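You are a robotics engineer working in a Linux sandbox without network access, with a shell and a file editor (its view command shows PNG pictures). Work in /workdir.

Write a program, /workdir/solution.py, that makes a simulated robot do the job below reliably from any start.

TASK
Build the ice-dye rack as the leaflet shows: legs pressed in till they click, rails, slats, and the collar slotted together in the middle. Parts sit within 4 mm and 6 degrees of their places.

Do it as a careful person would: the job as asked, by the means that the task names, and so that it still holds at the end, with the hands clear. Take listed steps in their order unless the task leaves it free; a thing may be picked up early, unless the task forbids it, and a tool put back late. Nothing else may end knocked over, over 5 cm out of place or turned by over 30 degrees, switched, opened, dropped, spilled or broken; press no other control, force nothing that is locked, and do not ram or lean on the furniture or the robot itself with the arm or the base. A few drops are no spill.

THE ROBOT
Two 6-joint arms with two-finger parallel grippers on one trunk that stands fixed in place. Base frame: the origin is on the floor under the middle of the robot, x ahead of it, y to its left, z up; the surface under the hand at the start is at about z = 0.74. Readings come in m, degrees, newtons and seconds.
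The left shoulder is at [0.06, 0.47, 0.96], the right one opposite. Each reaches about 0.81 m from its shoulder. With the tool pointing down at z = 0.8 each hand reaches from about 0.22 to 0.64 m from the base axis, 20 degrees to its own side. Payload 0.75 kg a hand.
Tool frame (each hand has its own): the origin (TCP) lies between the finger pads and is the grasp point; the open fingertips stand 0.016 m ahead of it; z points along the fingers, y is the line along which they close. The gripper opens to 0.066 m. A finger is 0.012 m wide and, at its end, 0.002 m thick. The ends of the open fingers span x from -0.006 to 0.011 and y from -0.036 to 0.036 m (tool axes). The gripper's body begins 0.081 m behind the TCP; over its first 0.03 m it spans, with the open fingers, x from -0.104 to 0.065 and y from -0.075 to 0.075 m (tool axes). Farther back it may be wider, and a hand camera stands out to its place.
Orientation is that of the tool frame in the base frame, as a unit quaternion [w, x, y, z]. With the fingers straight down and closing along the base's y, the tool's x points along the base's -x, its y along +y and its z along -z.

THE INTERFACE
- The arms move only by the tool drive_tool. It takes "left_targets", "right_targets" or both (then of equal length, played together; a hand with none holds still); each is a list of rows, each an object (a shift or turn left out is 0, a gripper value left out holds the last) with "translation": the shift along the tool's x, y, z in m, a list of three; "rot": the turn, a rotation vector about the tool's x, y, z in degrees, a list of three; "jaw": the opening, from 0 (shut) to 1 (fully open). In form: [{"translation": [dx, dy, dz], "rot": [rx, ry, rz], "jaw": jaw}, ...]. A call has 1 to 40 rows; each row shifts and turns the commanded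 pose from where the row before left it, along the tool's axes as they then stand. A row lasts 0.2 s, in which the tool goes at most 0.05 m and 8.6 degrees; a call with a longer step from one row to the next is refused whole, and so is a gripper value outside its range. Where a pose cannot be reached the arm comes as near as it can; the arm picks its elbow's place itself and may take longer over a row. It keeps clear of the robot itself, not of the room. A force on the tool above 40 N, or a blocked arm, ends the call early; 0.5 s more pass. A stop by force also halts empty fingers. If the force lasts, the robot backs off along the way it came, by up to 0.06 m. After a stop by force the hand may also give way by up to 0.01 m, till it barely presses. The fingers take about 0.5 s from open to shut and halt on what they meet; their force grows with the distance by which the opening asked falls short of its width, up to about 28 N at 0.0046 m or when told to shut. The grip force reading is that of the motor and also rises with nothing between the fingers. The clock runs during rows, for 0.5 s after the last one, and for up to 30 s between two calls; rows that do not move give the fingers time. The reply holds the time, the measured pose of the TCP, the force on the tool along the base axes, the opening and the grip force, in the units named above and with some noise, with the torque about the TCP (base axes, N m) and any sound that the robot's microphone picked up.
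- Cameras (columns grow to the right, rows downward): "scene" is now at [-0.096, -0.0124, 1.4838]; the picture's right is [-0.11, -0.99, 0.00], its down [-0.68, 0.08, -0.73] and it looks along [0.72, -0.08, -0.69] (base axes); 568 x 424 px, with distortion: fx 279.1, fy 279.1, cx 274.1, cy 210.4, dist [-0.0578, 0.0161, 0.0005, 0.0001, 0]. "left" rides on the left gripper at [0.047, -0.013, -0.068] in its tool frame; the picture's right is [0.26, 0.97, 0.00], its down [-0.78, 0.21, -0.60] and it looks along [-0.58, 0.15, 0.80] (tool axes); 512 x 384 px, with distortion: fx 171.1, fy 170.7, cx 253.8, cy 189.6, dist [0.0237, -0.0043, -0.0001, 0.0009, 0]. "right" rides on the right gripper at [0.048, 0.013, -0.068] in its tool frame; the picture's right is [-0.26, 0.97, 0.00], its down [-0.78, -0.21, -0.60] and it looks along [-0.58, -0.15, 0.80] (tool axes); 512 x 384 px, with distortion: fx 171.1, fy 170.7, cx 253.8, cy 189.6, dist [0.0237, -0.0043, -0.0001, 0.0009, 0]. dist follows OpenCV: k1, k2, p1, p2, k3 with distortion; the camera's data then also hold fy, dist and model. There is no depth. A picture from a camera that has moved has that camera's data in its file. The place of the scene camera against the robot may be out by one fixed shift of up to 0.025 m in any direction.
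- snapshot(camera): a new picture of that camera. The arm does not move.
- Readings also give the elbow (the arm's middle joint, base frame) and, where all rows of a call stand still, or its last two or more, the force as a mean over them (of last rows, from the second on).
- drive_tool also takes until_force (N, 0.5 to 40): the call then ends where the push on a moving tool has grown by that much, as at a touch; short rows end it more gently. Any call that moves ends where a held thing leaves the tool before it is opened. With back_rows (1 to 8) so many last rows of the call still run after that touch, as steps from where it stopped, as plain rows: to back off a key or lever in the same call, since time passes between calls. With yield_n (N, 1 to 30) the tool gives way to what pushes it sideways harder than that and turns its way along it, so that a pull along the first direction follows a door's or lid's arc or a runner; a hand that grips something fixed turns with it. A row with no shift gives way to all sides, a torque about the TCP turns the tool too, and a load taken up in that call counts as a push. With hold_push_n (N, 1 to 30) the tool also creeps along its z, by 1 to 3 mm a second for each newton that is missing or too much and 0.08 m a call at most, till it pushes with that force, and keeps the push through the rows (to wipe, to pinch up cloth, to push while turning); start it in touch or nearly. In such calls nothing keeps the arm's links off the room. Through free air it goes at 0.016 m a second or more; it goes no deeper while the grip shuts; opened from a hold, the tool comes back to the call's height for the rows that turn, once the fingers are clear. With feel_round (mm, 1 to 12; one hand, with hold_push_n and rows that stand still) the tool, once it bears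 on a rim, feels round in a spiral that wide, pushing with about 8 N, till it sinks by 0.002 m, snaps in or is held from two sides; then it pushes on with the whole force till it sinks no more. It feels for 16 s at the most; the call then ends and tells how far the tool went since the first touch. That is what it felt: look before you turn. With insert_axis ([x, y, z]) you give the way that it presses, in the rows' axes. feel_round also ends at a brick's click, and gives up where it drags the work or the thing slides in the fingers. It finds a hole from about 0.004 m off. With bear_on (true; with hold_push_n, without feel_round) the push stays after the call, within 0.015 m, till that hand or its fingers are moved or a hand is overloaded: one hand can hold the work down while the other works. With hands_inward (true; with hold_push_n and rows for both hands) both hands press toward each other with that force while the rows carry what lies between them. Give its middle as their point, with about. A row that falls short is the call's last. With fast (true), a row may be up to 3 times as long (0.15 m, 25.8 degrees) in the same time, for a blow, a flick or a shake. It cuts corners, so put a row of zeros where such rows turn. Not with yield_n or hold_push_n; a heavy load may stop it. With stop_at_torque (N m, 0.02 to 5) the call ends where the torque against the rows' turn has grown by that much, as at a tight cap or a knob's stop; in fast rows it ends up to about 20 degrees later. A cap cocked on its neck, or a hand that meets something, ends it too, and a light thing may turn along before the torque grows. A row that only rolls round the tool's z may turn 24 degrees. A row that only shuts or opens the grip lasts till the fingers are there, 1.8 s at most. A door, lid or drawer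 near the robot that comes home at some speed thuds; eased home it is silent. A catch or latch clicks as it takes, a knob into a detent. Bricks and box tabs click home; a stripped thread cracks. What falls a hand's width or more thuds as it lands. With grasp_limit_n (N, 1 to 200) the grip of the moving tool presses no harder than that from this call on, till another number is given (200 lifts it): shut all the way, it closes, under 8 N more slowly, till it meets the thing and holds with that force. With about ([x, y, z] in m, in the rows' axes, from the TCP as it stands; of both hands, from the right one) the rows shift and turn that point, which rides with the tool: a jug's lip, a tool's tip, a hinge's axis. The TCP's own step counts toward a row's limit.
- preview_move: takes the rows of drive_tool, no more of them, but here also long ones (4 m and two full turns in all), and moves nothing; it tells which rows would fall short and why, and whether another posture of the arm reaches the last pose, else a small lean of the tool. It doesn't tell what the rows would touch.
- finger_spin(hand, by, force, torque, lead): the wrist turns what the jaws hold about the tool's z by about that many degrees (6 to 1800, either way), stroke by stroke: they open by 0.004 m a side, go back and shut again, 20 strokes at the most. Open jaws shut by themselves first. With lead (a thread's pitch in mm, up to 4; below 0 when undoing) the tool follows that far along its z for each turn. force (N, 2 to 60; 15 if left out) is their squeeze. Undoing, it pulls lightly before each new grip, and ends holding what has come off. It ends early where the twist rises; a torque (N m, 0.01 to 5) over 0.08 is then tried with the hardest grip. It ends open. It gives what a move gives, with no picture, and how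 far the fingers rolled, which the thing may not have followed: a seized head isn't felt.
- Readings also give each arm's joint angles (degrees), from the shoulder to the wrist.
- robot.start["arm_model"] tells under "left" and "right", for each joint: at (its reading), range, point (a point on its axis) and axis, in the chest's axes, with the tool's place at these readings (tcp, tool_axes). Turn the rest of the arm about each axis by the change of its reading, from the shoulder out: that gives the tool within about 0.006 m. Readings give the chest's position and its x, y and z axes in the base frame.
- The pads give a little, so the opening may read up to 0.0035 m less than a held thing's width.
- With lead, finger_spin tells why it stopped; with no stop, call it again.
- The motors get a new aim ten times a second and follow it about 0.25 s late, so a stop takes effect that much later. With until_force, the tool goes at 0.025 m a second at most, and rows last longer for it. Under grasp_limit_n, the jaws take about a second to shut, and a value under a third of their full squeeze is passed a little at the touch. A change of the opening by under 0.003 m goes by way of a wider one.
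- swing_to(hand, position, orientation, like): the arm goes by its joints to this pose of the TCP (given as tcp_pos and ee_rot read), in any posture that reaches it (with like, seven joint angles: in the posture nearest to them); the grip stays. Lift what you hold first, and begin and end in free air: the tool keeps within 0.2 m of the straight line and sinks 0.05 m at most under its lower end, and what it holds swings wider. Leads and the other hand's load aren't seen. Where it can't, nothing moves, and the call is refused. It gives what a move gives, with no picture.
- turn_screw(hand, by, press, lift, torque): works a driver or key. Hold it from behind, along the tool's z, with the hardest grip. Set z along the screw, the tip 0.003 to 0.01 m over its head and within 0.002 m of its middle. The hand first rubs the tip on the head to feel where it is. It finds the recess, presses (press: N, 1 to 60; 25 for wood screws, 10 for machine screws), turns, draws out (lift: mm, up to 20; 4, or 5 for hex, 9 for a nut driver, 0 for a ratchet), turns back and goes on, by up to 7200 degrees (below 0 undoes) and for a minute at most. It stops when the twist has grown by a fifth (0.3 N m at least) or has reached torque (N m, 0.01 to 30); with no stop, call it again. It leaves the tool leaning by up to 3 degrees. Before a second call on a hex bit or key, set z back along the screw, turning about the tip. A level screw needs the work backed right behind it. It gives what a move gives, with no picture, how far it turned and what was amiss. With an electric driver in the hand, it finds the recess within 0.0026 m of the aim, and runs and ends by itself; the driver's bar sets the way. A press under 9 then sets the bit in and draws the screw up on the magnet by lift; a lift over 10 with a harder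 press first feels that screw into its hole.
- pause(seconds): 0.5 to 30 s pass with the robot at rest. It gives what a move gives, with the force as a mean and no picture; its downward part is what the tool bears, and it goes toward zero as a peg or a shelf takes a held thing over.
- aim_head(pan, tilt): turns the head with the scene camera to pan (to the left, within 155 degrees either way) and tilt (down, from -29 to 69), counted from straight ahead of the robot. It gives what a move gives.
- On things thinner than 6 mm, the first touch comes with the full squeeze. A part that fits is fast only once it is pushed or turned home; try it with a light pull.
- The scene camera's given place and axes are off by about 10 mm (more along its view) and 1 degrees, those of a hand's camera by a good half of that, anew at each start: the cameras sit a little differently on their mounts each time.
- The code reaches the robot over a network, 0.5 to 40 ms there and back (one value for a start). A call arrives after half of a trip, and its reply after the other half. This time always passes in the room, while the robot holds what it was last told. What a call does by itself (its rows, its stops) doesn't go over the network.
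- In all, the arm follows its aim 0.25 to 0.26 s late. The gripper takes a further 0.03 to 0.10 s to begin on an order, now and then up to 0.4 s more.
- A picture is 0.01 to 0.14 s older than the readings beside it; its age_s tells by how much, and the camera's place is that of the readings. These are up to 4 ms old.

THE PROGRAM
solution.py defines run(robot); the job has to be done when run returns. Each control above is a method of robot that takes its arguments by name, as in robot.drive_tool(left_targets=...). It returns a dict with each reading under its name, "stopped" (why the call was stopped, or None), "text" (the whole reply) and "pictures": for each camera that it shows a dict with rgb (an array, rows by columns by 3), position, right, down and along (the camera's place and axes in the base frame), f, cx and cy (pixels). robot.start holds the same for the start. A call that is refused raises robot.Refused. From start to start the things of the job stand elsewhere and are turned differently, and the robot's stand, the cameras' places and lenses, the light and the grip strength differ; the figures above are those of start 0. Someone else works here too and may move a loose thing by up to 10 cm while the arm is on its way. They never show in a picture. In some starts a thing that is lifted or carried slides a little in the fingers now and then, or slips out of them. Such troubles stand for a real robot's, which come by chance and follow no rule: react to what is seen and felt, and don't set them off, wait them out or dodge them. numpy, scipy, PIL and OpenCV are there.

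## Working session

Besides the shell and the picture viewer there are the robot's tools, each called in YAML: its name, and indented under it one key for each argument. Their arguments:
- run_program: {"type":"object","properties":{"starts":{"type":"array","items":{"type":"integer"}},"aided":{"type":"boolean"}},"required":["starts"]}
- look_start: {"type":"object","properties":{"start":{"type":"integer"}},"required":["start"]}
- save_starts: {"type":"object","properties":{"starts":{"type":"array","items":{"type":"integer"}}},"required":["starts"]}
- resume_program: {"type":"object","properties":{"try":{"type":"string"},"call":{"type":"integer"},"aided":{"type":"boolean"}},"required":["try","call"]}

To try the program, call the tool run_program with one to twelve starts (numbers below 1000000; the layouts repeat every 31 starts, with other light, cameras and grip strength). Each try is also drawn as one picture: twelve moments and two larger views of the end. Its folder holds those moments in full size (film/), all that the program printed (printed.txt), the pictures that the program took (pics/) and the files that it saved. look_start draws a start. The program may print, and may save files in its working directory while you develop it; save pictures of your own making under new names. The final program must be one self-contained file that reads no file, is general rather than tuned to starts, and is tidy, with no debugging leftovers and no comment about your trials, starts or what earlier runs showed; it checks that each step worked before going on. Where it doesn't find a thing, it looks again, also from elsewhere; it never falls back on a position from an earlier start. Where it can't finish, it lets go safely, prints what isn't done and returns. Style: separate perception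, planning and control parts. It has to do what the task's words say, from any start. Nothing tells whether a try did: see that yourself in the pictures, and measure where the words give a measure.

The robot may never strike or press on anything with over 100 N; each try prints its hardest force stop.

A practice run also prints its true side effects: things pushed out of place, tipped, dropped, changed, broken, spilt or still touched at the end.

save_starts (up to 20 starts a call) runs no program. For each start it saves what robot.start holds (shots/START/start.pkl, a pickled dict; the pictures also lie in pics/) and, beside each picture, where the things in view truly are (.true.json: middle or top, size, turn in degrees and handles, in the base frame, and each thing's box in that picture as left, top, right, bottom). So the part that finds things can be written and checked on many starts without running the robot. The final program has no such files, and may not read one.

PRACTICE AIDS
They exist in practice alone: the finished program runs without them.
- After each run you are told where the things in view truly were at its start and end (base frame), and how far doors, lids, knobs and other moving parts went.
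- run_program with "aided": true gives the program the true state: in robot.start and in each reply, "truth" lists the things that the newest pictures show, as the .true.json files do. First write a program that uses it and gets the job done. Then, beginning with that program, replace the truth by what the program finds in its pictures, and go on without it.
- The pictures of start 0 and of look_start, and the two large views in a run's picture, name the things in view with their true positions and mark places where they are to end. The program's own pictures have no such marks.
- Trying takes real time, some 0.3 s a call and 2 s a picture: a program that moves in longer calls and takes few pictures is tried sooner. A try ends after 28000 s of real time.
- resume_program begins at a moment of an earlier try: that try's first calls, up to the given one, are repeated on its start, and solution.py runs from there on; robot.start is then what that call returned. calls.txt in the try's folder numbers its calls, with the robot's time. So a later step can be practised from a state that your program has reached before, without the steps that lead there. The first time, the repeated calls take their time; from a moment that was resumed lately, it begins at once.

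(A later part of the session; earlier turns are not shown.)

```bash
cd /workdir; cat src/i_skills.py src/j_job.py
```

```text
# ======================================================================================
# Control, part 2: taking, handing over, lowering and letting go
# ======================================================================================
def tool_pose(hand, x, y, z, inward=0, pitch=0):
    """A pose on the hand's own side, with the fingers turned inward and pitched forward from straight down."""
    side = 1 if hand == 'left' else -1
    return pose((x, side * y, z), rot(EZ * -side * inward * DEG) @ rot(EY * -pitch * DEG) @ TOOL_DOWN)


def differs(A, B, shift, turn):
    """Whether two poses differ by more than so many mm or degrees."""
    change = difference(A, B)
    return norm(change[:3]) > shift * MM or norm(change[3:]) > turn * DEG


class Approach:
    """A hand's way to a goal. tool(level) is its pose level short of the goal; points() ride with the tool.

    The soft joints are most exact in small steps that all go one way, so it never steps back.
    An upward force of more than TOUCH newtons is more than their friction accounts for.
    """
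    TOUCH = 5.0

    def __init__(self, motion, hand, tool, points):
        self.motion, self.hand, self.tool, self.points = motion, hand, tool, points
        self.level, self.up = 0.0, unit((tool(1) - tool(0.5))[:3, 3])

    def _offsets(self):
        return apply(self.motion.belief.pose(self.hand), self.points()) - apply(self.tool(self.level), self.points())

    def height(self):
        return self.level + float((self._offsets() @ self.up).mean())

    def beside(self):
        return float(np.linalg.norm(cross(self._offsets(), self.up), axis=1).max())

    def jump(self, level, opening=None):
        self.level = level
        self.motion.line(self.hand, self.tool(level), opening, rest=1)

    def creep(self, low, step=3 * MM, slack=np.inf):
        """Steps on to the level low, and till the hand is within slack of it. Returns False at a touch."""
        stalls = 0
        while stalls < 5 and (self.level > low or self.height() > low + slack):
            height = self.height()
            self.level = min(self.level, max(low, min(self.level, height) - step, height - step - 4 * MM))
            self.motion.steer(self.hand, self.tool(self.level))
            if self.motion.upthrust(self.hand) * self.up[2] > self.TOUCH:
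                return False
            stalls = stalls + 1 if self.height() > height - 0.5 * MM else 0
        return True

    def settle(self, tolerance, tries=3):
        """Steers on the spot till the hand is in line."""
        for _ in range(tries):
            if self.beside() > tolerance:
                self.level = min(self.level, self.height())
                self.motion.steer(self.hand, self.tool(self.level))
        return self.beside() <= tolerance


class Skills:
    PARKED = (0.40, 0.398, 1.0, 12)
    PUSHES = {'leg': (4, 7, 10, 13, 16, 19), 'rail': (3,), 'slat': (), 'long wall': (), 'short wall': (2, 4)}

    def __init__(self, belief, eyes, planner, motion):
        self.belief, self.eyes, self.planner, self.motion = belief, eyes, planner, motion
        self.grasp = None

    # ---- moving --------------------------------------------------------------------
    def travel(self, hand, T, opening=None, rest=1):
        self.motion.forget_trim(hand)
        self.motion.follow({hand: self.planner.route(hand, self.motion.joints(hand, T))}, opening, rest)

    def park(self, *hands):
        for hand in sorted(hands, key=lambda hand: -self.belief.pose(hand)[2, 3]):
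            T = tool_pose(hand, *self.PARKED)
            if differs(self.belief.pose(hand), T, 40, 25):
                self.travel(hand, T, rest=0)

    def visit(self, hand, T):
        """Takes an open hand to a place to look from."""
        self.park(OTHER[hand])
        self.travel(hand, T, FULL_OPENING, rest=2)

    def lift(self, hand, height, pace=0.015):
        self.motion.forget_trim(hand)
        self.motion.line(hand, shifted(self.belief.pose(hand), EZ * height), pace=pace)

    def recover(self):
        """After a stop: sees what is still held, frees the other fingers, and lifts low hands clear."""
        belief = self.belief
        self.motion.rest(HANDS[0], 3)
        part = belief.held()
        holder = part.parent if part and self.still_held(part) else None
        for hand in sorted(HANDS, key=lambda hand: hand == holder):
            if hand != holder:
                self.motion.grip(hand, belief.gap[hand] / MM + 12)
            if belief.pose(hand)[2, 3] < 0.93:
                self.lift(hand, 0.06)

    # ---- taking --------------------------------------------------------------------
    def take(self, part, way):
        """Closes a hand on the part, looking twice on the way. Fails if the part isn't as the plan had it."""
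        belief, motion, hand = self.belief, self.motion, way.hand
        planned = belief.pose(part)

        def tool(gap):
            return way.backed_off(belief.pose(part), gap)

        def as_planned():
            self.eyes.look(hand, part)
            return not part.lost and not differs(belief.pose(part), planned, 12, 10)

        wide = next((o for o in (FULL_OPENING, 48) if o > way.opening and self.planner.room(tool(0.06), o, part) > 8 * MM), way.opening)
        self.travel(hand, tool(0.07), wide)
        if not as_planned():
            return False
        approach = Approach(motion, hand, tool, lambda: [EZ * 0.012])
        approach.jump(0.026, way.opening)
        if as_planned():
            if approach.creep(0.014, 6 * MM):
                approach.settle((way.opening - way.grasp.width) * MM / 5)
                approach.creep(0, 5 * MM, slack=2.5 * MM)
            if abs(approach.height()) < 4.5 * MM and approach.beside() < 4.5 * MM:
                excess = motion.grip(hand, 0) - way.grasp.width
                if -5 < excess < 2:
                    return True
                motion.grip(hand, way.opening)
                if excess < 0 and part.parent not in HANDS:
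                    belief.mislay(part)
            belief.loosen(part, belief.wander(part))
            self.planner.mishaps[part, way.grasp] += 0.7
        motion.forget_trim(hand)
        motion.line(hand, way.backed_off(planned, 0.07))
        return False

    def hold(self, part, way):
        """The closed fingers centre and square the part; along them it stays as it was."""
        belief, grasp = self.belief, way.grasp
        change = difference(inv(belief.pose(way.hand)) @ way.backed_off(belief.pose(part), 0), np.eye(4))
        local = nudged(np.eye(4), change * (1, 0, 1, 0, 1, 0)) @ inv(way.symmetry @ grasp.T)
        arm, unsure = lever(local[:3, 3]), 1 if grasp.start is grasp.T else 2.5
        doubt = spread(np.array([1.0, 0.2, unsure]), np.array([0.5, 1.5 * unsure, 0.3]))
        belief.put(part, local, arm @ doubt @ arm.T, way.hand)
        part.seat = None
        self.grasp = Grasp(inv(local), way.symmetry[:3, :3] @ grasp.approach, grasp.width, slacks=grasp.slacks)

    def holding(self, part):
        """The held part as a source for the planner."""
        self.grasp.T = self.grasp.start = inv(part.local)
        return [Held(part.parent, self.grasp)]

    def still_held(self, part):
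        """Whether the fingers still stand on the part; if not, it counts as lost below the hand."""
        if part.parent in HANDS and self.belief.gap[part.parent] / MM < self.grasp.width - 5:
            self.belief.mislay(part)
        return part.parent in HANDS

    def pick_up(self, part, way):
        self.park(OTHER[way.hand])
        if not self.take(part, way):
            return False
        self.hold(part, way)
        self.lift(way.hand, 0.06, pace=0.012)
        return self.still_held(part)

    def hand_over(self, part, plan):
        belief, motion, giver, grasp = self.belief, self.motion, part.parent, self.grasp
        self.travel(giver, plan.meeting @ inv(part.local))
        motion.steer(giver, plan.meeting @ inv(part.local), rest=2)
        belief.loosen(part, 0.1 * belief.wander(part))
        self.eyes.look(giver, part)
        if self.still_held(part) and self.take(part, plan.taker):
            away = -belief.pose(part)[:3, :3] @ grasp.approach
            self.hold(part, plan.taker)
            motion.grip(giver, grasp.width + grasp.slacks[0][0])
            motion.forget_trim(giver)
            motion.line(giver, shifted(belief.pose(giver), away * 0.06))
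            self.park(giver)
        else:
            self.planner.mishaps[part, plan.taker.grasp] += 0.3
            self.park(plan.taker.hand)

    def drag_pan(self, plan):
        """Pinches the pan's rim and slides the pan over the board."""
        belief, motion, pan, hand = self.belief, self.motion, self.belief.pan, plan.pick.hand
        self.park(OTHER[hand])
        if not self.take(pan, plan.pick):
            return
        start, way = belief.pose(hand), (plan.seat.T - belief.pose(pan))[:3, 3] * (1, 1, 0)
        with contextlib.suppress(Stopped):
            motion.line(hand, shifted(start, way + EZ * MM), pace=0.006, rest=1)
        motion.relax(hand)
        belief.shift(pan, shifted(belief.pose(pan), (belief.pose(hand) - start)[:3, 3] * (1, 1, 0)))
        belief.loosen(pan, belief.wander(pan))
        motion.grip(hand, plan.pick.opening)
        self.lift(hand, 0.09)

    # ---- placing -------------------------------------------------------------------
    def way_down(self, part, way, seat, offset=np.zeros(6)):
        """The held part's way into a seat. Once it is guided, it takes what guides it along to the right place."""
        def tool(height):
            T = blend(self.belief.pose(seat.base) @ seat.T, self.planner.goal(seat), ramp(height, 4 * MM, 11 * MM))
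            return nudged(T @ way.symmetry, offset + np.r_[EZ * height, 0, 0, 0]) @ inv(part.local)

        return Approach(self.motion, way.hand, tool, lambda: apply(part.local, part.shape.corners))

    def lower(self, part, way, seat, offset):
        """Lines the part up over its seat and lets it down. If it doesn't get home, it is lifted clear again."""
        belief, motion, hand = self.belief, self.motion, way.hand
        approach = self.way_down(part, way, seat, offset)
        hover = approach.tool(seat.entry + HOVER)
        self.travel(hand, hover)
        belief.loosen(part, 0.1 * belief.wander(part))
        self.eyes.look(hand, belief.pan, part)
        if not self.still_held(part) or belief.pan.lost or differs(approach.tool(seat.entry + HOVER), hover, 25, 8):
            return False
        approach.jump(seat.entry + 0.021)
        if not seat.base:
            approach.creep(0, 6 * MM, slack=2 * MM)
            return self.still_held(part)
        self.eyes.look(hand, belief.pan)
        with contextlib.suppress(Stopped):
            if (self.fit if seat.entry else self.stand)(part, seat, approach):
                return self.still_held(part)
        motion.relax(hand)
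        self.lift(hand, seat.entry + 0.015 - approach.height(), pace=0.008)
        return False

    def stand(self, part, seat, approach):
        """Brings a part that nothing guides down onto its place; a few times over, if it comes out beside it."""
        for tolerance in np.array([0.9, 1.1, 1.3, 2.0]) * MM:
            if approach.creep(4 * MM):
                approach.settle(tolerance, 2)
                approach.creep(MM, slack=2 * MM)
            if approach.beside() < tolerance or approach.height() > 5 * MM:
                break
            if tolerance < 2 * MM:
                approach.jump(0.016)
        return approach.height() < 5 * MM and approach.beside() < 2.5 * MM

    def fit(self, part, seat, approach):
        """Lets a part down into what guides it, and home. Returns whether it got there."""
        self.motion.sounds.clear()
        if approach.creep(seat.entry + 3 * MM):
            if not approach.settle(1.3 * MM) and not approach.settle(3 * MM, 1):
                return False
            free = approach.creep(3 * MM)
            if part.kind == 'leg' and approach.height() < seat.guided:
                approach.jump(-2 * MM)
            elif free:
                approach.settle(1.5 * MM, 2)
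                approach.creep(-1.5 * MM, slack=2.7 * MM)
        return self.press(part, seat, approach)

    def press(self, part, seat, approach):
        """Pushes a part harder and harder, as far as its kind allows, till it is home: a leg, till it clicks."""
        def home(slack):
            return 'snap' in self.motion.sounds if part.kind == 'leg' else approach.height() < slack

        for force in self.PUSHES[part.kind]:
            if home(3 * MM) or (force > 7 and approach.height() > seat.guided):
                break
            self.motion.bear(part.parent, force, self.belief.pose(part)[:3, 3])
        return home(seat.guided)

    def ease_in(self, part, way, seat):
        """Takes a part that sits nearly right and slides it into place. Returns how it is held, or None."""
        self.park(OTHER[way.hand])
        if self.take(part, way):
            symmetry = inv(seat.T) @ seat.nearest(inv(self.belief.pose(seat.base)) @ self.belief.pose(part))
            self.hold(part, way)
            way = Way(way.hand, self.grasp, symmetry, 0.0, way.opening)
            approach = self.way_down(part, way, seat)
            approach.level = approach.height()
            with contextlib.suppress(Stopped):
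                approach.creep(MM)
                approach.settle(0.9 * MM, 6)
                self.press(part, seat, approach)
            return way

    def release(self, part, way, seat):
        """Lets go, draws the hand up, and looks whether the part has settled where it should."""
        belief, motion, hand = self.belief, self.motion, way.hand
        motion.relax(hand)
        belief.attach(part, seat.base)
        belief.loosen(part, 0.1 * belief.wander(part))
        belief.loosen(belief.pan, 0.02 * belief.wander(belief.pan))
        if seat.base:
            part.seat = seat
            belief.pin(part, seat.base, seat.nearest(part.local), seat.grip())
        motion.grip(hand, way.opening)
        self.lift(hand, 0.06)
        motion.follow({hand: []}, FULL_OPENING, rest=2)
        return self.eyes.look(hand, belief.pan, part)

    def let_go(self, part):
        """The last resort for a part with no place to go: it is lowered where the hand parks, and let go of."""
        hand = part.parent
        self.park(hand)
        bodies = (part.shape, part.local), (make_gripper(66), np.eye(4))
        with contextlib.suppress(Stopped):
            for _ in range(20):
                gap = min(self.planner.gap_to_things(shape, self.belief.pose(hand) @ T, [], 0.06) for shape, T in bodies)
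                if gap < 0.012:
                    break
                self.lift(hand, 0.008 - gap)
        self.motion.grip(hand, FULL_OPENING)
        self.belief.mislay(part)
        self.lift(hand, 0.08)


# ======================================================================================
# The job
# ======================================================================================
class Builder:
    """Does one move at a time, each chosen from what is known to be done so far."""
    SURVEY = [(0.34, 0.30, 0.96, 0, 0), (0.50, 0.31, 0.94, 0, 15), (0.44, 0.08, 0.94, 20, 15)]
    TABLE_POINTS = [(0.32, 0.0), (0.33, -0.3), (0.5, -0.5), (0.68, -0.32), (0.5, -0.25), (0.66, 0.0), (0.48, 0.0),
                    (0.33, 0.3), (0.5, 0.25), (0.68, 0.3), (0.5, 0.45)]
    TOLERANCE = {'rail': 2.5, 'slat': 2.8, 'long wall': 1.8, 'short wall': 3.0}
    MOVES, SEARCHES = 90, 3

    def __init__(self, robot):
        self.robot, self.belief = robot, Belief(robot.start)
        self.eyes, self.planner, self.motion = Eyes(robot, self.belief), Planner(self.belief), Motion(robot, self.belief)
        self.skills = Skills(self.belief, self.eyes, self.planner, self.motion)
        self.seats = leaflet_seats(self.belief.pan)
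        self.rng = np.random.default_rng(0)
        self.surveyed = self.reviewed = self.pan_goal = None
        self.vain_searches = self.pan_moves = 0
        self.redone = collections.Counter()

    def build(self):
        for _ in range(self.MOVES):
            try:
                if not self.next_move():
                    return
            except Stopped:
                with contextlib.suppress(Stopped):
                    self.skills.recover()

    def next_move(self):
        """Does the next thing that is due. Returns False when nothing is left that can be done."""
        belief, seats = self.belief, self.open_seats()
        step = seats[0].step if seats else None
        doubtful = [part for part in belief.parts if part.seat and not self.in_place(part, part.seat, 2.0)]
        if not self.surveyed:
            self.survey()
        elif belief.held():
            self.put_down(belief.held())
        elif self.motion.pops:
            self.unclick(self.motion.pops.pop())
        elif doubtful:
            self.confirm(doubtful[0], doubtful[0].seat, 2.0)
        elif belief.board.lost or any(part.lost and part.local is not None for part in belief.parts) or belief.pan.lost:
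            return self.search()
        elif self.reviewed != (step,) and step != self.seats[0].step:
            self.review(step)
        elif seats:
            return self.arrange_pan() or self.clear_rack(seats[0]) or self.fill([s for s in seats if s.step == step]) or self.rethink()
        else:
            return False
        return True

    def open_seats(self):
        taken = [part.seat for part in self.belief.parts]
        return [seat for seat in self.seats if seat not in taken]

    # ---- finding the parts ---------------------------------------------------------
    def survey(self):
        """A look from the head, then closer ones from both hands, which also show how each arm is off."""
        motion, eyes = self.motion, self.eyes
        self.robot.aim_head(pan=0, tilt=50)
        self.skills.park(*HANDS)
        eyes.sweep('scene', COUNTS)
        for place in self.SURVEY:
            for group in [HANDS] if place[1] > 0.2 else [HANDS[:1], HANDS[1:]]:
                goals = {hand: tool_pose(hand, *(place if hand in group else Skills.PARKED)) for hand in HANDS}
                motion.follow({hand: [motion.joints(hand, T)] for hand, T in goals.items()}, FULL_OPENING, rest=2)
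                for hand, data in [(hand, eyes.shoot(hand)) for hand in group]:
                    eyes.study(hand, data, self.belief.parts, list(COUNTS)[1:])
        self.surveyed = True
        self.search()

    def search(self):
        """Looks for missing parts where they were last seen, from the head, and then all over the table."""
        belief = self.belief
        last_seen = [belief.pose(part)[:3, 3] for part in belief.parts[1:] if part.lost and part.local is not None]
        for point in last_seen + [None] + last_seen + [np.array([x, y, BOARD_TOP]) for x, y in self.TABLE_POINTS]:
            if not belief.missing():
                break
            if point is None:
                self.skills.park(*HANDS)
                self.eyes.sweep('scene', belief.missing())
            else:
                views = list(itertools.islice(self.planner.viewpoints(point, 0.24), 3))
                for hand, T in views and [views[self.rng.integers(len(views)) if self.vain_searches else 0]]:
                    self.skills.visit(hand, T)
                    self.eyes.sweep(hand, belief.missing())
        for part in belief.parts[2:]:
            if part.lost:
                belief.forget(part)
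        self.vain_searches += bool(belief.missing())
        self.reviewed = None
        return not (belief.pan.lost or belief.board.lost) or self.vain_searches < self.SEARCHES

    def rethink(self):
        """With no move at hand, looks at everything afresh and allows for moving the pan again."""
        self.vain_searches += 1
        if self.vain_searches > self.SEARCHES:
            return False
        for part in self.belief.loose(self.open_seats()[0].kind):
            self.belief.loosen(part, self.belief.wander(part))
            self.inspect(part)
        self.pan_moves = 0
        return self.search()

    # ---- checking ------------------------------------------------------------------
    def in_place(self, part, seat, grace=0.0):
        """Whether a part is believed to sit in its seat. A leg has clicked, which is proof enough.

        The mark is well inside the 4 mm allowed; it comes nearer to them for a seat that has been done over.
        """
        if part.kind == 'leg':
            return True
        shift, turn = self.planner.off_seat(part, seat)
        allowed = min(3.6, self.TOLERANCE[part.kind] + grace + 0.4 * self.redone[seat])
        return not part.lost and shift < allowed * MM and turn < 4.5 * DEG

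    def unclick(self, point):
        """A pop was heard with a hand at point: the nearest leg no longer counts as pressed in."""
        legs = [leg for leg in self.belief.of_kind('leg') if leg.seat]
        for leg in sorted(legs, key=lambda leg: norm(self.belief.pose(leg)[:3, 3] - point))[:1]:
            leg.seat = None
            self.belief.attach(leg, None)
            self.belief.loosen(leg, self.belief.wander(leg))
            self.inspect(leg)

    def inspect(self, part):
        """Looks at a part from up to three sides, till it shows well."""
        for hand, T in itertools.islice(self.planner.viewpoints(self.belief.pose(part)[:3, 3], 0.2), 3):
            self.skills.visit(hand, T)
            match = self.eyes.sweep(hand).matches.get(part)
            if match and match.good and match.seen > 0.35:
                return

    def confirm(self, part, seat, grace):
        """Takes a fresh look at a part that seems to be off its seat. If it is, it is eased in or counts as loose."""
        belief, planner = self.belief, self.planner
        belief.loosen(part, belief.wander(part))
        belief.pin(part, seat.base, seat.nearest(part.local), seat.grip())
        self.inspect(part)
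        if self.in_place(part, seat, grace):
            return
        self.redone[seat] += 1
        easy = planner.can_ease(part, seat) and self.redone[seat] % 4
        plan = planner.direct(part, planner.spots(part), Seat(part.kind, belief.pose(part))) if easy else NO_PLAN
        if not plan.pick:
            part.seat = None
            belief.attach(part, None)
        elif way := self.skills.ease_in(part, plan.pick, seat):
            self.accept(part, seat, self.skills.release(part, way, seat))

    def review(self, step):
        """Looks the rack over from two sides before the next step is begun."""
        belief = self.belief
        built = [part for part in belief.parts if part.seat]
        for part in built:
            if part.kind != 'leg':
                belief.loosen(part, 0.01 * belief.wander(part))
        top = max(belief.pose(part)[2, 3] for part in built)
        for hand, T in itertools.islice(self.planner.viewpoints(np.r_[belief.pose(belief.pan)[:2, 3], top], 0.21), 2):
            self.skills.visit(hand, T)
            self.eyes.sweep(hand)
        self.reviewed = (step,)

    # ---- building ------------------------------------------------------------------
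    def arrange_pan(self):
        """Brings the pan within easy reach, first clearing its way. Returns whether that took a move."""
        belief, planner, pan = self.belief, self.planner, self.belief.pan
        if self.pan_moves == 0:
            self.pan_goal = planner.pan_place(self.open_seats())
        self.pan_moves += 1
        if self.pan_goal is not None and self.pan_moves < 12 and differs(belief.pose(pan), self.pan_goal, 14, 180):
            lane = np.vstack([apply(T, pan.shape.corners) for T in (belief.pose(pan), self.pan_goal)])
            for part in planner.in_the_way(self.pan_goal):
                if self.move(planner.aside(part, planner.spots(part), belief.pose(part)[:2, 3], [lane])):
                    return True
            plan = planner.direct(pan, planner.spots(pan), Seat('pan', self.pan_goal))
            if plan.pick:
                self.skills.drag_pan(plan)
                self.inspect(pan)
                return True
        self.pan_goal = None
        return False

    def clear_rack(self, seat):
        """Sets aside the topmost thing on the rack that isn't due yet. Returns whether there was one."""
        belief, planner = self.belief, self.planner
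        early = [part for part in belief.things() if part.seat and part.seat.step > seat.step]
        early += [part for part in belief.loose() if part.kind != seat.kind and planner.over_pan(part)]
        early.sort(key=lambda part: (-belief.pose(part)[2, 3] - 0.01 * (part.kind == 'short wall')))
        return any(self.move(planner.aside(part, planner.spots(part), belief.pose(part)[:2, 3])) for part in early)

    def fill(self, seats):
        """Fills one of the seats: with a part that lies on the rack if there is one, else the farthest seat first."""
        belief, planner = self.belief, self.planner
        loose = belief.loose(seats[0].kind)
        for parts, order in (([part for part in loose if planner.over_pan(part)], 1), (loose, -1)):
            if parts:
                middle = np.mean([belief.pose(part)[:3, 3] for part in parts], 0)
                for seat in sorted(seats, key=lambda seat: order * norm(planner.goal(seat)[:3, 3] - middle)):
                    if self.move(planner.choose(parts, seat)):
                        return True
        return False

    def move(self, plan):
        """Carries a plan out as far as it goes. Returns False if there is no plan."""
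        if plan.pick:
            self.planner.mishaps[plan.part, plan.pick.grasp] += 0.15
            if self.skills.pick_up(plan.part, plan.pick):
                self.deliver(plan.part, plan.seat)
        return bool(plan.pick)

    def deliver(self, part, seat):
        """Takes the held part to a seat, by way of the other hand if need be, and lets go of it there."""
        skills, misses = self.skills, 0
        for _ in range(7):
            plan = self.planner.transfer(part, skills.holding(part), seat) if skills.still_held(part) else NO_PLAN
            if not plan.pick or misses > 3 or self.belief.pan.lost and seat.base:
                return
            if plan.taker:
                skills.hand_over(part, plan)
                continue
            offset = self.rng.normal(size=6) * (MM, MM, 0, 0, 0, 0.4 * DEG) * (misses > 1)
            if skills.lower(part, plan.place, seat, offset):
                view = skills.release(part, plan.place, seat)
                return self.accept(part, seat, view) if seat.base else None
            misses += 1

    def accept(self, part, seat, view):
        """Has a part that was just let go of confirmed, unless it is plainly seen to sit well."""
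        match = view.matches.get(part)
        if part.kind != 'leg' and not (match and match.good and self.in_place(part, seat)):
            self.confirm(part, seat, 0.4)
        if not self.open_seats():
            self.reviewed = None

    def put_down(self, part):
        """Sets a held part down on a free place."""
        plan = self.planner.aside(part, self.skills.holding(part), self.belief.pose(part)[:2, 3])
        if plan.pick:
            self.deliver(part, plan.seat)
        if self.belief.held():
            self.skills.let_go(part)

    def finish(self):
        """Lets go, takes the hands clear, and says what isn't done."""
        with contextlib.suppress(Stopped):
            if self.belief.held():
                self.put_down(self.belief.held())
            self.skills.park(*HANDS)
        undone = collections.Counter(seat.kind for seat in self.open_seats())
        print('Not done: ' + ', '.join(f'{count} x {kind}' for kind, count in undone.items()) if undone else 'The rack is built.')


def run(robot):
    builder = Builder(robot)
    with contextlib.suppress(robot.Refused):
        builder.build()
    builder.finish()
```

```bash
cd /workdir; cat src/g_plan.py
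```

```text
# ======================================================================================
# Planning, part 1: where the parts belong, and the ways to hold them
# ======================================================================================
class Seat:
    """A place T for a part, in the frame of base: the pan, or None for the room.

    The part is free above the height entry and guided below the height guided; step counts as on the leaflet.
    """
    PLAY = {'leg': (0.25, 0.25, 0.3, 0.4, 0.4, 90), 'rail': (0.5, 0.5, 0.3, 1.0, 0.2, 0.3), 'slat': (90, 0.4, 0.3, 1.0, 0.3, 0.3),
            'long wall': (90, 90, 0.4, 1.0, 0.3, 90), 'short wall': (90, 90, 0.5, 1.5, 0.5, 90)}

    def __init__(self, kind, T, base=None, step=0, entry=0.0, guided=0.0):
        self.kind, self.T, self.base, self.step, self.entry, self.guided = kind, T, base, step, entry, guided

    def grip(self):
        """How closely the seat fixes its part, as an information matrix in the frame of base."""
        play = np.array(self.PLAY[self.kind])
        return np.linalg.inv(spread(play[:3], play[3:], self.T[:3, :3]))

    def nearest(self, T):
        """Of the seated poses that look alike, the one that is turned most like T."""
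        return min(self.T @ symmetries(self.kind), key=lambda seated: norm(difference(seated, T)[3:]))


def leaflet_seats(pan):
    steps = [('leg', itertools.product((-105, 105), (-68, 68)), 29.5, 0, 13.4, 9),
             ('rail', [(0, -68), (0, 68)], 60.7, 0, 12.3, 7),
             ('slat', [(36 * k, 0) for k in range(-2, 3)], 69.7, 90, 8, 7),
             ('long wall', [(0, -46), (0, 46)], 95.7, 0, 0, 0),
             ('short wall', [(-66, 0), (66, 0)], 95.7, 90, 40, 11)]
    return [Seat(kind, flat_pose(x * MM, y * MM, z * MM, yaw * DEG), pan, step, entry * MM, guided * MM)
            for step, (kind, places, z, yaw, entry, guided) in enumerate(steps, 2) for x, y in places]


@functools.lru_cache(maxsize=None)
def symmetries(kind):
    """The turns that leave a part looking the same."""
    return np.array([flat_pose(0, 0, 0, a * DEG) for a in range(0, 360, 15 if kind == 'leg' else 180)])


class Grasp:
    """The tool's pose T in a part's frame, the direction it comes from, and the width between the fingers in mm.

    Fingers that close from a start askew to T turn the part square to themselves. Each of the slacks
    is an opening beyond the width, with its price.
    """

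    def __init__(self, T, approach, width, cost=0.0, slacks=((22, 0.0), (11, 0.3)), start=None):
        self.T, self.approach, self.width, self.cost, self.slacks = T, approach, width, cost, slacks
        self.start = T if start is None else start

    def askew(self, angle):
        """The same grasp, begun with the tool rolled about the part's length."""
        pivot = apply(self.T, (0.002, 0, 0.008))
        start = pose(pivot, rot(EX * angle)) @ pose(-pivot) @ self.T
        return Grasp(self.T, self.approach, self.width, self.cost + 0.8 + 2 * abs(angle), self.slacks, start)


def grasp_family(approach, closing, width, depth, sites, cost=0.0, **options):
    """Grasps through each site at several leans, with the fingertips' lowest corner depth mm beyond the site."""
    upright = np.array([cross(closing, approach), closing, approach]).T
    for site, lean in itertools.product(sites, np.arange(-45, 46, 15) * DEG):
        R = upright @ rot(EY * lean)
        advance = (depth - 8 * abs(math.sin(lean))) / math.cos(lean)
        origin = np.array(site) + R @ (-2, 0, advance - 16)
        off_centre = norm(np.array(site) - approach * (site @ approach)) / 70
        yield Grasp(pose(origin * MM, R), approach, width, cost + 0.6 * (lean / (45 * DEG)) ** 2 + 0.7 * off_centre ** 2, **options)


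@functools.lru_cache(maxsize=None)
def grasps_for(kind):
    """Every grasp that can set a kind of part down, for each side that it may rest on."""
    def along(places, z=0.0):
        return [np.array([x, 0, z]) for x in sorted({sign * x for x in places for sign in (1, -1)})]

    families = {
        'leg': [(-EZ, EY, 18, 13, [EZ * 8]), (EX, EY, 18, 6.5, [EZ * z for z in (-24, -12, 0, 12)])],
        'slat': [(-EZ, EY, 12, 4, along((0, 20, 40, 52)))],
        'rail': [(-EZ, EY, 18, 4, along((0, 18, 36, 54, 72), -4)), (EZ, EY, 18, 6, along((18, 54))),
                 (EY, EZ, 22, 6, along((18, 54)))],
        'long wall': [(-EZ, EY, 10, 10, along((0, 20, 40), 8)), (EZ, EY, 10, 10, along((0, 45), -8)),
                      (EY, EZ, 40, 3, along((0, 22, 44)))],
        'short wall': [(-EZ, EY, 10, 8, along((0, 15, 30, 58), 10)), (EZ, EY, 10, 10, along((0, 25), -8)),
                       (EY, EZ, 40, 3, along((0, 24)))],
        'pan': [(-EZ, EY, 2.4, 6, [np.array([x, 98.6, 4]) for x in (-60, -30, 0, 30, 60)]),
                (-EZ, EX, 2.4, 6, [np.array([133.5, y, 4]) for y in (-30, 0, 30)])]}
    return [grasp for family in families[kind] for grasp in grasp_family(*family)]


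@functools.lru_cache(maxsize=None)
def picks_for(kind):
    """Adds the grasps for parts that lie across the line of reach and far out: askew, or by a wall's end tooth."""
    grasps = list(grasps_for(kind))
    if kind not in ('leg', 'pan'):
        grasps += [grasp.askew(angle * DEG) for grasp in grasps_for(kind) for angle in (-30, -15, 15, 30)
                   if grasp.approach[2] and grasp.T[:3, 2] @ grasp.approach > 0.8]
    if kind in ('long wall', 'short wall'):
        width, middle, z = (18.35, 80.8, 10) if kind == 'long wall' else (16.35, 59.8, -10)
        teeth = grasp_family(EY, EX, width, 3.5, [np.array([x, 0, z]) for x in (-middle, middle)], 1.0, slacks=((7, 0.0),))
        grasps += [grasp for grasp in teeth if distance(make_fingers(width + 7), grasp.T, SHAPES[kind], np.eye(4)) > MM]
    return grasps


# ======================================================================================
# Planning, part 2: reach, clearance, and the choice of hands and grasps
# ======================================================================================
HOVER = 45 * MM
HANDOVER_COST, RELAY_COST, DRAG_COST = 2.0, 2.0, 1.5


class Way:
    """One way for a hand to hold a part at a pose: the grasp, the symmetry it is turned by, the room around it."""

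    def __init__(self, hand, grasp, symmetry, cost, opening=0.0):
        self.hand, self.grasp, self.symmetry, self.cost, self.opening = hand, grasp, symmetry, cost, opening

    def tool(self, T):
        return T @ self.symmetry @ self.grasp.T

    def backed_off(self, T, gap):
        """The open hand, gap short of the grasp."""
        return T @ self.symmetry @ self.grasp.start @ pose(-gap * self.grasp.approach @ self.grasp.T[:3, :3])


class Spot:
    """All ways for one hand to hold a part that rests at T. Clearance is worked out only when asked for.

    To pick the part the hand comes straight down; to place it, it also has to reach lift higher.
    """

    def __init__(self, planner, hand, part, T, grasps, lift=None):
        self.planner, self.hand, self.part, self.T, self.grasps = planner, hand, part, T, grasps
        self.turns = symmetries(part.kind)
        frames = T @ self.turns
        held = frames[None] @ np.array([g.T for g in grasps])[:, None]
        self.tools = tools = frames[None] @ np.array([g.start for g in grasps])[:, None] if lift is None else held
        raised = tools + pose(EZ * (lift or 0.01)) - np.eye(4)
        down = np.array([g.approach for g in grasps]) @ frames[:, 2, :3].T < -0.85 if lift is None else tools[..., 2, 2] < -0.58
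        self.costs = np.maximum(planner.strain(hand, tools), planner.strain(hand, raised))
        self.costs[~down | (np.abs(held[..., 2, 1]) > (0.14 if part.kind == 'leg' else 0.5))] = np.inf
        self.bounds, self.known = self.costs.min(1), {}

    def best(self, index):
        """The cheapest clear way with that grasp, or None."""
        if index not in self.known:
            best, grasp = None, self.grasps[index]
            for turn in np.argsort(self.costs[index]):
                cost = self.costs[index, turn]
                if not cost < (best.cost if best else np.inf):
                    break
                for extra, price in grasp.slacks:
                    room = self.planner.room(self.tools[index, turn], min(66, grasp.width + extra), self.part)
                    total = cost + price + 1.5 * ramp(room, 8 * MM, 1.5 * MM)
                    if room > 1.5 * MM and total < (best.cost if best else np.inf):
                        best = Way(self.hand, grasp, self.turns[turn], total, min(66, grasp.width + extra))
                    if room > 8 * MM:
                        break
            self.known[index] = best
        return self.known[index]


class Held:
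    """Stands in for a Spot once the part is in the hand: there is just the one grasp."""

    def __init__(self, hand, grasp):
        self.hand, self.grasps, self.bounds = hand, [grasp], np.zeros(1)

    def best(self, index):
        return Way(self.hand, self.grasps[index], np.eye(4), 0.0)


class Plan:
    """Pick by one way and place by another; with a handover, the part meets the taker at the pose meeting."""

    def __init__(self, cost, part=None, seat=None, pick=None, place=None, taker=None, meeting=None):
        self.cost, self.part, self.seat = cost, part, seat
        self.pick, self.place, self.taker, self.meeting = pick, place, taker, meeting


NO_PLAN = Plan(np.inf)


def cheapest(plans):
    return min(plans, key=lambda plan: plan.cost, default=NO_PLAN)


class Planner:
    SPINE = np.array([[0.002, 0, 0.008, 1], [0, 0, -0.03, 1], [0, 0, -0.105, 1], [0, 0, -0.2, 1]])
    GIRTH = np.array([0.008, 0.026, 0.07, 0.045])

    def __init__(self, belief):
        self.belief = belief
        self.mishaps = collections.Counter()

    def strain(self, hand, tools):
        """How awkward tool poses are for an arm; infinite where it can't take them."""
        arm = self.belief.arms[hand]
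        q = arm.rough_reading(tools, self.belief.error(hand))
        outward = np.sin(q[..., 1] + arm.UPPER_LEAN) * np.sin(q[..., 0]) * arm.links[0] * np.sign(arm.shoulder[1])
        cost = (ramp(q[..., 2], 62 * DEG, 31 * DEG) ** 2 + ramp(q[..., 4], 35 * DEG, 18 * DEG)
                + 0.3 * (q[..., 3] / math.pi) ** 2 + 0.3 * (q[..., 5] / math.pi) ** 4
                + (hand == 'left') * 3 * ramp(outward, -0.02, 0.02))
        inside = ((q > arm.limits[:, 0] + 6 * DEG) & (q < arm.limits[:, 1] - 6 * DEG)).all(-1)
        return np.where(inside & (q[..., 2] > 31 * DEG) & (q[..., 4] > 18 * DEG), cost, np.inf)

    def gap_to_things(self, shape, T, without, beyond):
        """The gap between a shape and everything on the table; the table and the board count a little farther."""
        belief = self.belief
        lowest = float((shape.wire @ T[2, :3]).min() + T[2, 3])
        gap = min(beyond, lowest - TABLE + 6 * MM)
        bodies = [(part.shape, belief.pose(part), 0) for part in belief.things() if part not in without]
        if not belief.board.lost:
            board = belief.pose(belief.board)
            bodies += [(belief.board.shape, board, 6 * MM), (FITTINGS, board, 3 * MM), (LEAFLET, board, -10 * MM)]
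        for other, placed, grace in bodies:
            if lowest - (other.corners @ placed[2, :3]).max() - placed[2, 3] < beyond:
                gap = min(gap, distance(shape, T, other, placed, beyond - min(grace, 0)) + grace)
        return gap

    def room(self, tool, opening, part):
        return self.gap_to_things(make_gripper(round(opening)), tool, [part], 9 * MM)

    def goal(self, seat):
        """Where a part has to go. A short wall goes where the long walls' slots really are."""
        T = self.belief.pose(seat.base) @ seat.T
        walls = [self.belief.pose(wall) for wall in self.belief.of_kind('long wall') if wall.seat]
        if seat.kind == 'short wall' and seat.base and len(walls) == 2:
            slots = [min((apply(inv(T) @ wall, EX * x) for x in (-0.066, 0.066)), key=norm) for wall in walls]
            a, b = sorted(slots, key=lambda slot: slot[0])
            return T @ flat_pose(*(a + b)[:2] / 2, 0, math.atan2(b[1] - a[1], b[0] - a[0]))
        return T

    def off_seat(self, part, seat):
        """The distance and the angle between a part and its seat."""
        own = inv(self.belief.pose(seat.base) @ seat.T) @ self.belief.pose(part)
        if part.kind == 'leg':
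            return norm(own[:3, 3]), angle_between(own[:3, 2], EZ)
        sides = [pose(R=rot(EX * k * math.pi / 2)) for k in range(4 if part.kind == 'slat' else 1)]
        return norm(own[:3, 3]), min(norm(rotvec((own @ side @ turn)[:3, :3])) for side in sides for turn in symmetries(part.kind))

    def can_ease(self, part, seat):
        """Whether a part is so near its seat that it can be slid there without being lifted out."""
        x, y, z = apply(inv(self.belief.pose(seat.base) @ seat.T), self.belief.pose(part)[:3, 3]) / MM
        along, across, above = {'slat': (20, 1.8, 3.5), 'long wall': (12, 8, 4), 'short wall': (10, 10, 17)}.get(part.kind, (0, 0, 0))
        return not part.lost and abs(x) < along and abs(y) < across and abs(z) < above and self.off_seat(part, seat)[1] < 9 * DEG

    def over_pan(self, part):
        centre = apply(inv(self.belief.pose(self.belief.pan)), self.belief.pose(part)[:3, 3])
        return (np.abs(centre[:2]) < self.belief.pan.shape.half[:2]).all()

    def spots(self, part, T=None):
        return [Spot(self, hand, part, self.belief.pose(part) if T is None else T, picks_for(part.kind)) for hand in HANDS]

    def choose(self, parts, seat):
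        """The cheapest plan that brings one of the parts to the seat, or nearer to it."""
        sources, best = {part: self.spots(part) for part in parts}, NO_PLAN
        for method, worth_trying in ((self.direct, 0), (self.transfer, HANDOVER_COST), (self.relay, RELAY_COST + 2)):
            for part in parts:
                if best.cost > worth_trying:
                    plan = copy.copy(method(part, sources[part], seat))
                    plan.cost += part.sightings < 2
                    best = cheapest([best, plan])
        return best

    def direct(self, part, sources, seat):
        """The cheapest plan in which one hand takes the part from one of the sources to the seat."""
        best = NO_PLAN
        for source in sources:
            target = Spot(self, source.hand, part, self.goal(seat), source.grasps, seat.entry + 0.008)
            prices = np.array([g.cost + self.mishaps[part, g] for g in source.grasps])
            bounds = source.bounds + target.bounds + prices
            for index in np.argsort(bounds):
                if not bounds[index] < best.cost:
                    break
                place = target.best(index)
                pick = place and source.best(index)
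                if pick and pick.cost + place.cost + prices[index] < best.cost:
                    best = Plan(pick.cost + place.cost + prices[index], part, seat, pick, place)
        return best

    def transfer(self, part, sources, seat):
        """As direct, or by way of the other hand."""
        best = self.direct(part, sources, seat)
        for source in sources:
            if best.cost > HANDOVER_COST:
                target = Spot(self, OTHER[source.hand], part, self.goal(seat), grasps_for(part.kind), seat.entry + 0.008)
                best = self._by_handover(part, source, target, seat, best)
        return best

    def relay(self, part, sources, seat):
        """A plan that stands the part where a new grasp takes it on to the seat; its cost is that of both moves."""
        best = NO_PLAN
        middle = np.array([0.38, self.goal(seat)[1, 3] / 2])
        for price, place in itertools.islice(self.free_places(part, np.eye(3), middle), 14):
            if RELAY_COST + price > best.cost:
                break
            first = self.direct(part, sources, place)
            if RELAY_COST + price + first.cost < best.cost:
                first.cost += RELAY_COST + price + self.direct(part, self.spots(part, place.T), seat).cost
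                best = cheapest([best, first])
        return best

    def aside(self, part, sources, near, keep_out=()):
        """A plan that sets the part down on the board close to near, upright if that can be."""
        keep_out = [apply(self.belief.pose(self.belief.pan), self.belief.pan.shape.corners), *keep_out]
        for R in RESTING[part.kind]:
            best = NO_PLAN
            for price, place in itertools.islice(self.free_places(part, R, near, keep_out), 25):
                if price > best.cost:
                    break
                plan = self.direct(part, sources, place)
                if price + plan.cost < best.cost:
                    best = Plan(price + plan.cost, part, place, plan.pick, plan.place)
            if best.pick:
                return best
        return NO_PLAN

    def free_places(self, part, R, near, keep_out=()):
        """Prices and seats, cheapest first, at which the part, turned by R, rests on the board or in the pan."""
        belief, cell, origin = self.belief, 0.004, np.array([0.1, -0.8])
        board, pan = belief.pose(belief.board), belief.pose(belief.pan)

        def cover(outlines):
            mask = np.zeros((400, 200), np.uint8)
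            for points in outlines:
                cv2.fillConvexPoly(mask, cv2.convexHull(np.round((points[:, :2] - origin) / cell).astype(np.int32)), 1)
            return mask

        def depth(mask, points):
            return sample(cv2.distanceTransform(mask, cv2.DIST_L2, 3), (points - origin) / cell) * cell

        outlines = [apply(board, hull) for hull in FITTINGS.hulls + LEAFLET.hulls] + [apply(pan, hull) for hull in belief.pan.shape.hulls[:-1]]
        outlines += [apply(belief.pose(p), p.shape.corners) for p in belief.things() if p not in (part, belief.pan)]
        length, width, height = np.abs(R) @ part.shape.half
        x, y, yaw = (a.ravel() for a in np.meshgrid(np.arange(0.25, 0.72, 0.012), np.arange(-0.56, 0.5, 0.012),
                                                    np.arange(0, 180, 15 if length > width else 180) * DEG))
        centres = np.c_[x, y]
        spines = centres[:, None] + np.c_[np.cos(yaw), np.sin(yaw)][:, None] * np.linspace(-1, 1, 9)[:, None] * (length - width)
        clear = depth(1 - cover(outlines + list(keep_out)), spines).min(1) - width
        borne = depth(cover([apply(board, belief.board.shape.corners)]), spines[:, 1:-1]).min(1) > width + 0.006
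        prices = 1.5 * ramp(clear, 0.035, 0.012) + 2 * np.linalg.norm(centres - near, axis=1)
        prices[~borne | (clear < 0.012)] = np.inf
        while np.isfinite(prices.min()):
            i = prices.argmin()
            in_pan = (np.abs(apply(inv(pan), (x[i], y[i], pan[2, 3]))) < belief.pan.shape.half).all()
            floor = pan[2, 3] + PAN_FLOOR if in_pan else pan[2, 3] - belief.pan.shape.half[2]
            yield prices[i], Seat(part.kind, flat_pose(x[i], y[i], floor + height, yaw[i]) @ pose(R=R))
            prices[(np.linalg.norm(centres - centres[i], axis=1) < 0.04) & (np.abs(wrap(2 * (yaw - yaw[i]))) < 70 * DEG)] = np.inf

    def in_the_way(self, T):
        """The loose parts that the pan would sweep up on its way to T."""
        belief = self.belief
        stations = [blend(belief.pose(belief.pan), T, share) for share in (0.25, 0.5, 0.75, 1)]
        return [part for part in belief.loose()
                if min(distance(part.shape, belief.pose(part), belief.pan.shape, at) for at in stations) < 8 * MM]

    def pan_place(self, seats):
        """Where on the board the pan should stand so that the arms reach its open seats with ease."""
        belief, pan = self.belief, self.belief.pan
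        now, board = belief.pose(pan), belief.pose(belief.board)
        supply = {kind: 'left' if sum(belief.pose(p)[1, 3] for p in belief.loose(kind)) > 0 else 'right' for kind in COUNTS}

        def effort(T, seat):
            part, grasps = belief.of_kind(seat.kind)[0], grasps_for(seat.kind)[:7 if seat.kind == 'leg' else None]
            prices = np.array([grasp.cost for grasp in grasps])
            return min(8, *((Spot(self, hand, part, T @ seat.T, grasps, seat.entry + 0.008).bounds + prices).min()
                            + 1.2 * (hand != supply[seat.kind]) for hand in HANDS))

        best = sum(effort(now, seat) for seat in seats), now
        for shift in itertools.product(np.arange(-0.18, 0.1, 0.02), np.arange(-0.12, 0.13, 0.015), [0]):
            T = shifted(now, shift)
            on_board = (np.abs(apply(inv(board) @ T, pan.shape.corners)[:, :2]) < belief.board.shape.half[:2] + 0.008).all()
            if on_board and T[0, 3] < 0.52 and all(distance(pan.shape, blend(now, T, share), FITTINGS, board) > least
                                                  for share, least in ((1, 6 * MM), (0.5, 0))):
                cost = DRAG_COST + 8 * norm(shift) + len(self.in_the_way(T)) * 0.7 + sum(effort(T, seat) for seat in seats)
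                best = min(best, (cost, T), key=lambda item: item[0])
        return best[1]

    def _by_handover(self, part, source, target, seat, best):
        givers, takers = np.flatnonzero(np.isfinite(source.bounds)), np.flatnonzero(np.isfinite(target.bounds))
        if not len(givers) or not len(takers):
            return best
        turns = symmetries(part.kind)
        a = (np.array([source.grasps[i].T for i in givers]) @ self.SPINE.T)[:, :3]
        b = (turns[None] @ np.array([target.grasps[i].T for i in takers])[:, None] @ self.SPINE.T)[..., :3, :]
        apart = np.linalg.norm(a[:, None, None, :, :, None] - b[None, :, :, :, None, :], axis=3)
        apart = (apart - self.GIRTH[:, None] - self.GIRTH).min((-1, -2))
        prices = [np.array([spot.bounds[i] + spot.grasps[i].cost + self.mishaps[part, spot.grasps[i]] for i in rows])
                  for spot, rows in ((source, givers), (target, takers))]
        bounds = HANDOVER_COST + prices[0][:, None, None] + prices[1][None, :, None] + 1.5 * ramp(apart, 0.04, 0.0)
        bounds[apart < -0.006] = np.inf
        checks = 0
        for flat in np.argsort(bounds, axis=None):
            i, j, k = np.unravel_index(flat, bounds.shape)
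            if not bounds[i, j, k] < best.cost or checks > 250:
                break
            pick = source.best(givers[i])
            place = pick and target.best(takers[j])
            if not place:
                continue
            cost = bounds[i, j, k] + pick.cost - source.bounds[givers[i]] + place.cost - target.bounds[takers[j]]
            taker = Way(target.hand, place.grasp, turns[k], 0.0, place.grasp.width + 20)
            if cost < best.cost:
                checks += 1
                price, meeting = self._meeting(part, pick, taker)
                if cost + price < best.cost:
                    best = Plan(cost + price, part, seat, pick, place, taker, meeting)
        return best

    def _meeting(self, part, giver, taker):
        """The price and the pose of the best place in the air at which both hands can hold the part."""
        held, coming = giver.grasp.T, taker.tool(np.eye(4))
        side = unit(held[:3, 2] - coming[:3, 2]) * (-1 if giver.hand == 'left' else 1)
        common = held[:3, 2] + coming[:3, 2]
        common = unit(common if norm(common) > 0.05 else cross(side, held[:3, 1] + 0.01))
        if norm(cross(side, common)) < 0.9:
            return np.inf, None
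        frame = np.array([cross(side, -common), side, -common])
        poses = np.array([pose((x, 0, 0.97), rot(EY * -pitch * DEG) @ frame) for x in (0.34, 0.4) for pitch in (0, 25, 50, 75)])
        backed = taker.backed_off(np.eye(4), HOVER)
        costs = self.strain(giver.hand, poses @ held) + np.maximum(*(self.strain(taker.hand, poses @ T) for T in (coming, backed)))
        if not np.isfinite(costs.min()):
            return np.inf, None
        shapes = make_gripper(round(giver.grasp.width + 20)), make_gripper(round(taker.opening))
        leaving = shifted(held, -HOVER / 2 * giver.grasp.approach)
        gap = min(distance(shapes[0], A, shapes[1], B, 0.03)
                  for A, B in ((held, coming), (held, blend(coming, backed, 0.5)), (leaving, coming)))
        return (np.inf if gap < 7 * MM else costs.min() + 1.5 * ramp(gap, 0.025, 0.007)), poses[costs.argmin()]

    def viewpoints(self, point, reach):
        """Hands and tool poses whose camera looks at a point from reach away: the easiest, then unlike ones."""
        options = []
        for hand, turn, pitch in itertools.product(HANDS, (0, -60, 60), (-15, 0, 15, 30)):
            arm = self.belief.arms[hand]
            heading = math.atan2(*(point - arm.shoulder)[1::-1]) + turn * DEG
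            R = rot(EZ * heading) @ rot(EY * -pitch * DEG) @ TOOL_DOWN
            camera = pose(R=R) @ arm.mount
            T = pose(point - camera[:3, 2] * reach - camera[:3, 3], R)
            options.append([float(self.strain(hand, T)) + (pitch + 15) / 40 + abs(turn) / 300, hand, T, heading])
        while True:
            best = min(options, key=lambda option: option[0])
            if not np.isfinite(best[0]):
                return
            if self.gap_to_things(make_gripper(66), best[2], [], 0.03) > 0.025:
                yield best[1], best[2]
                for option in options:
                    option[0] += 1.5 * ramp(abs(wrap(option[3] - best[3])), 70 * DEG, 0)
            best[0] = np.inf

    def route(self, hand, q_goal):
        """Joint readings that lead a hand and its load to q_goal, raised on the way as far as needed."""
        belief = self.belief
        arm, q_now, error = belief.arms[hand], belief.q[hand], belief.error(hand)
        bodies = [(make_gripper(2 * round(belief.gap[hand] / MM / 2)), np.eye(4))]
        bodies += [(part.shape, part.local) for part in belief.parts if part.parent == hand and not part.lost]
        other = make_gripper(66), belief.pose(OTHER[hand])
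        count = int(np.clip(np.abs(q_goal - q_now).max() / (6 * DEG), 3, 16))
        best = np.inf, None
        for lift in np.array([0, 3, 6, 10, 14, 19, 25]) * DEG:
            corners = [arm.raised(q_now, lift), arm.raised(q_goal, lift)]
            cost = lift / DEG * 0.01
            for q in np.linspace(*corners, count + 1)[1:-1]:
                tool = arm.true_pose(q, error)[0]
                gap = min(min(self.gap_to_things(shape, tool @ T, [], 0.03), distance(shape, tool @ T, *other, 0.03))
                          for shape, T in bodies)
                cost += ramp(gap, 0.028, -0.01) ** 2 * 5
                if cost > best[0]:
                    break
            best = min(best, (cost, corners * int(lift > 0) + [q_goal]), key=lambda item: item[0])
            if best[0] < lift / DEG * 0.01 + 0.03:
                break
        return best[1]
```

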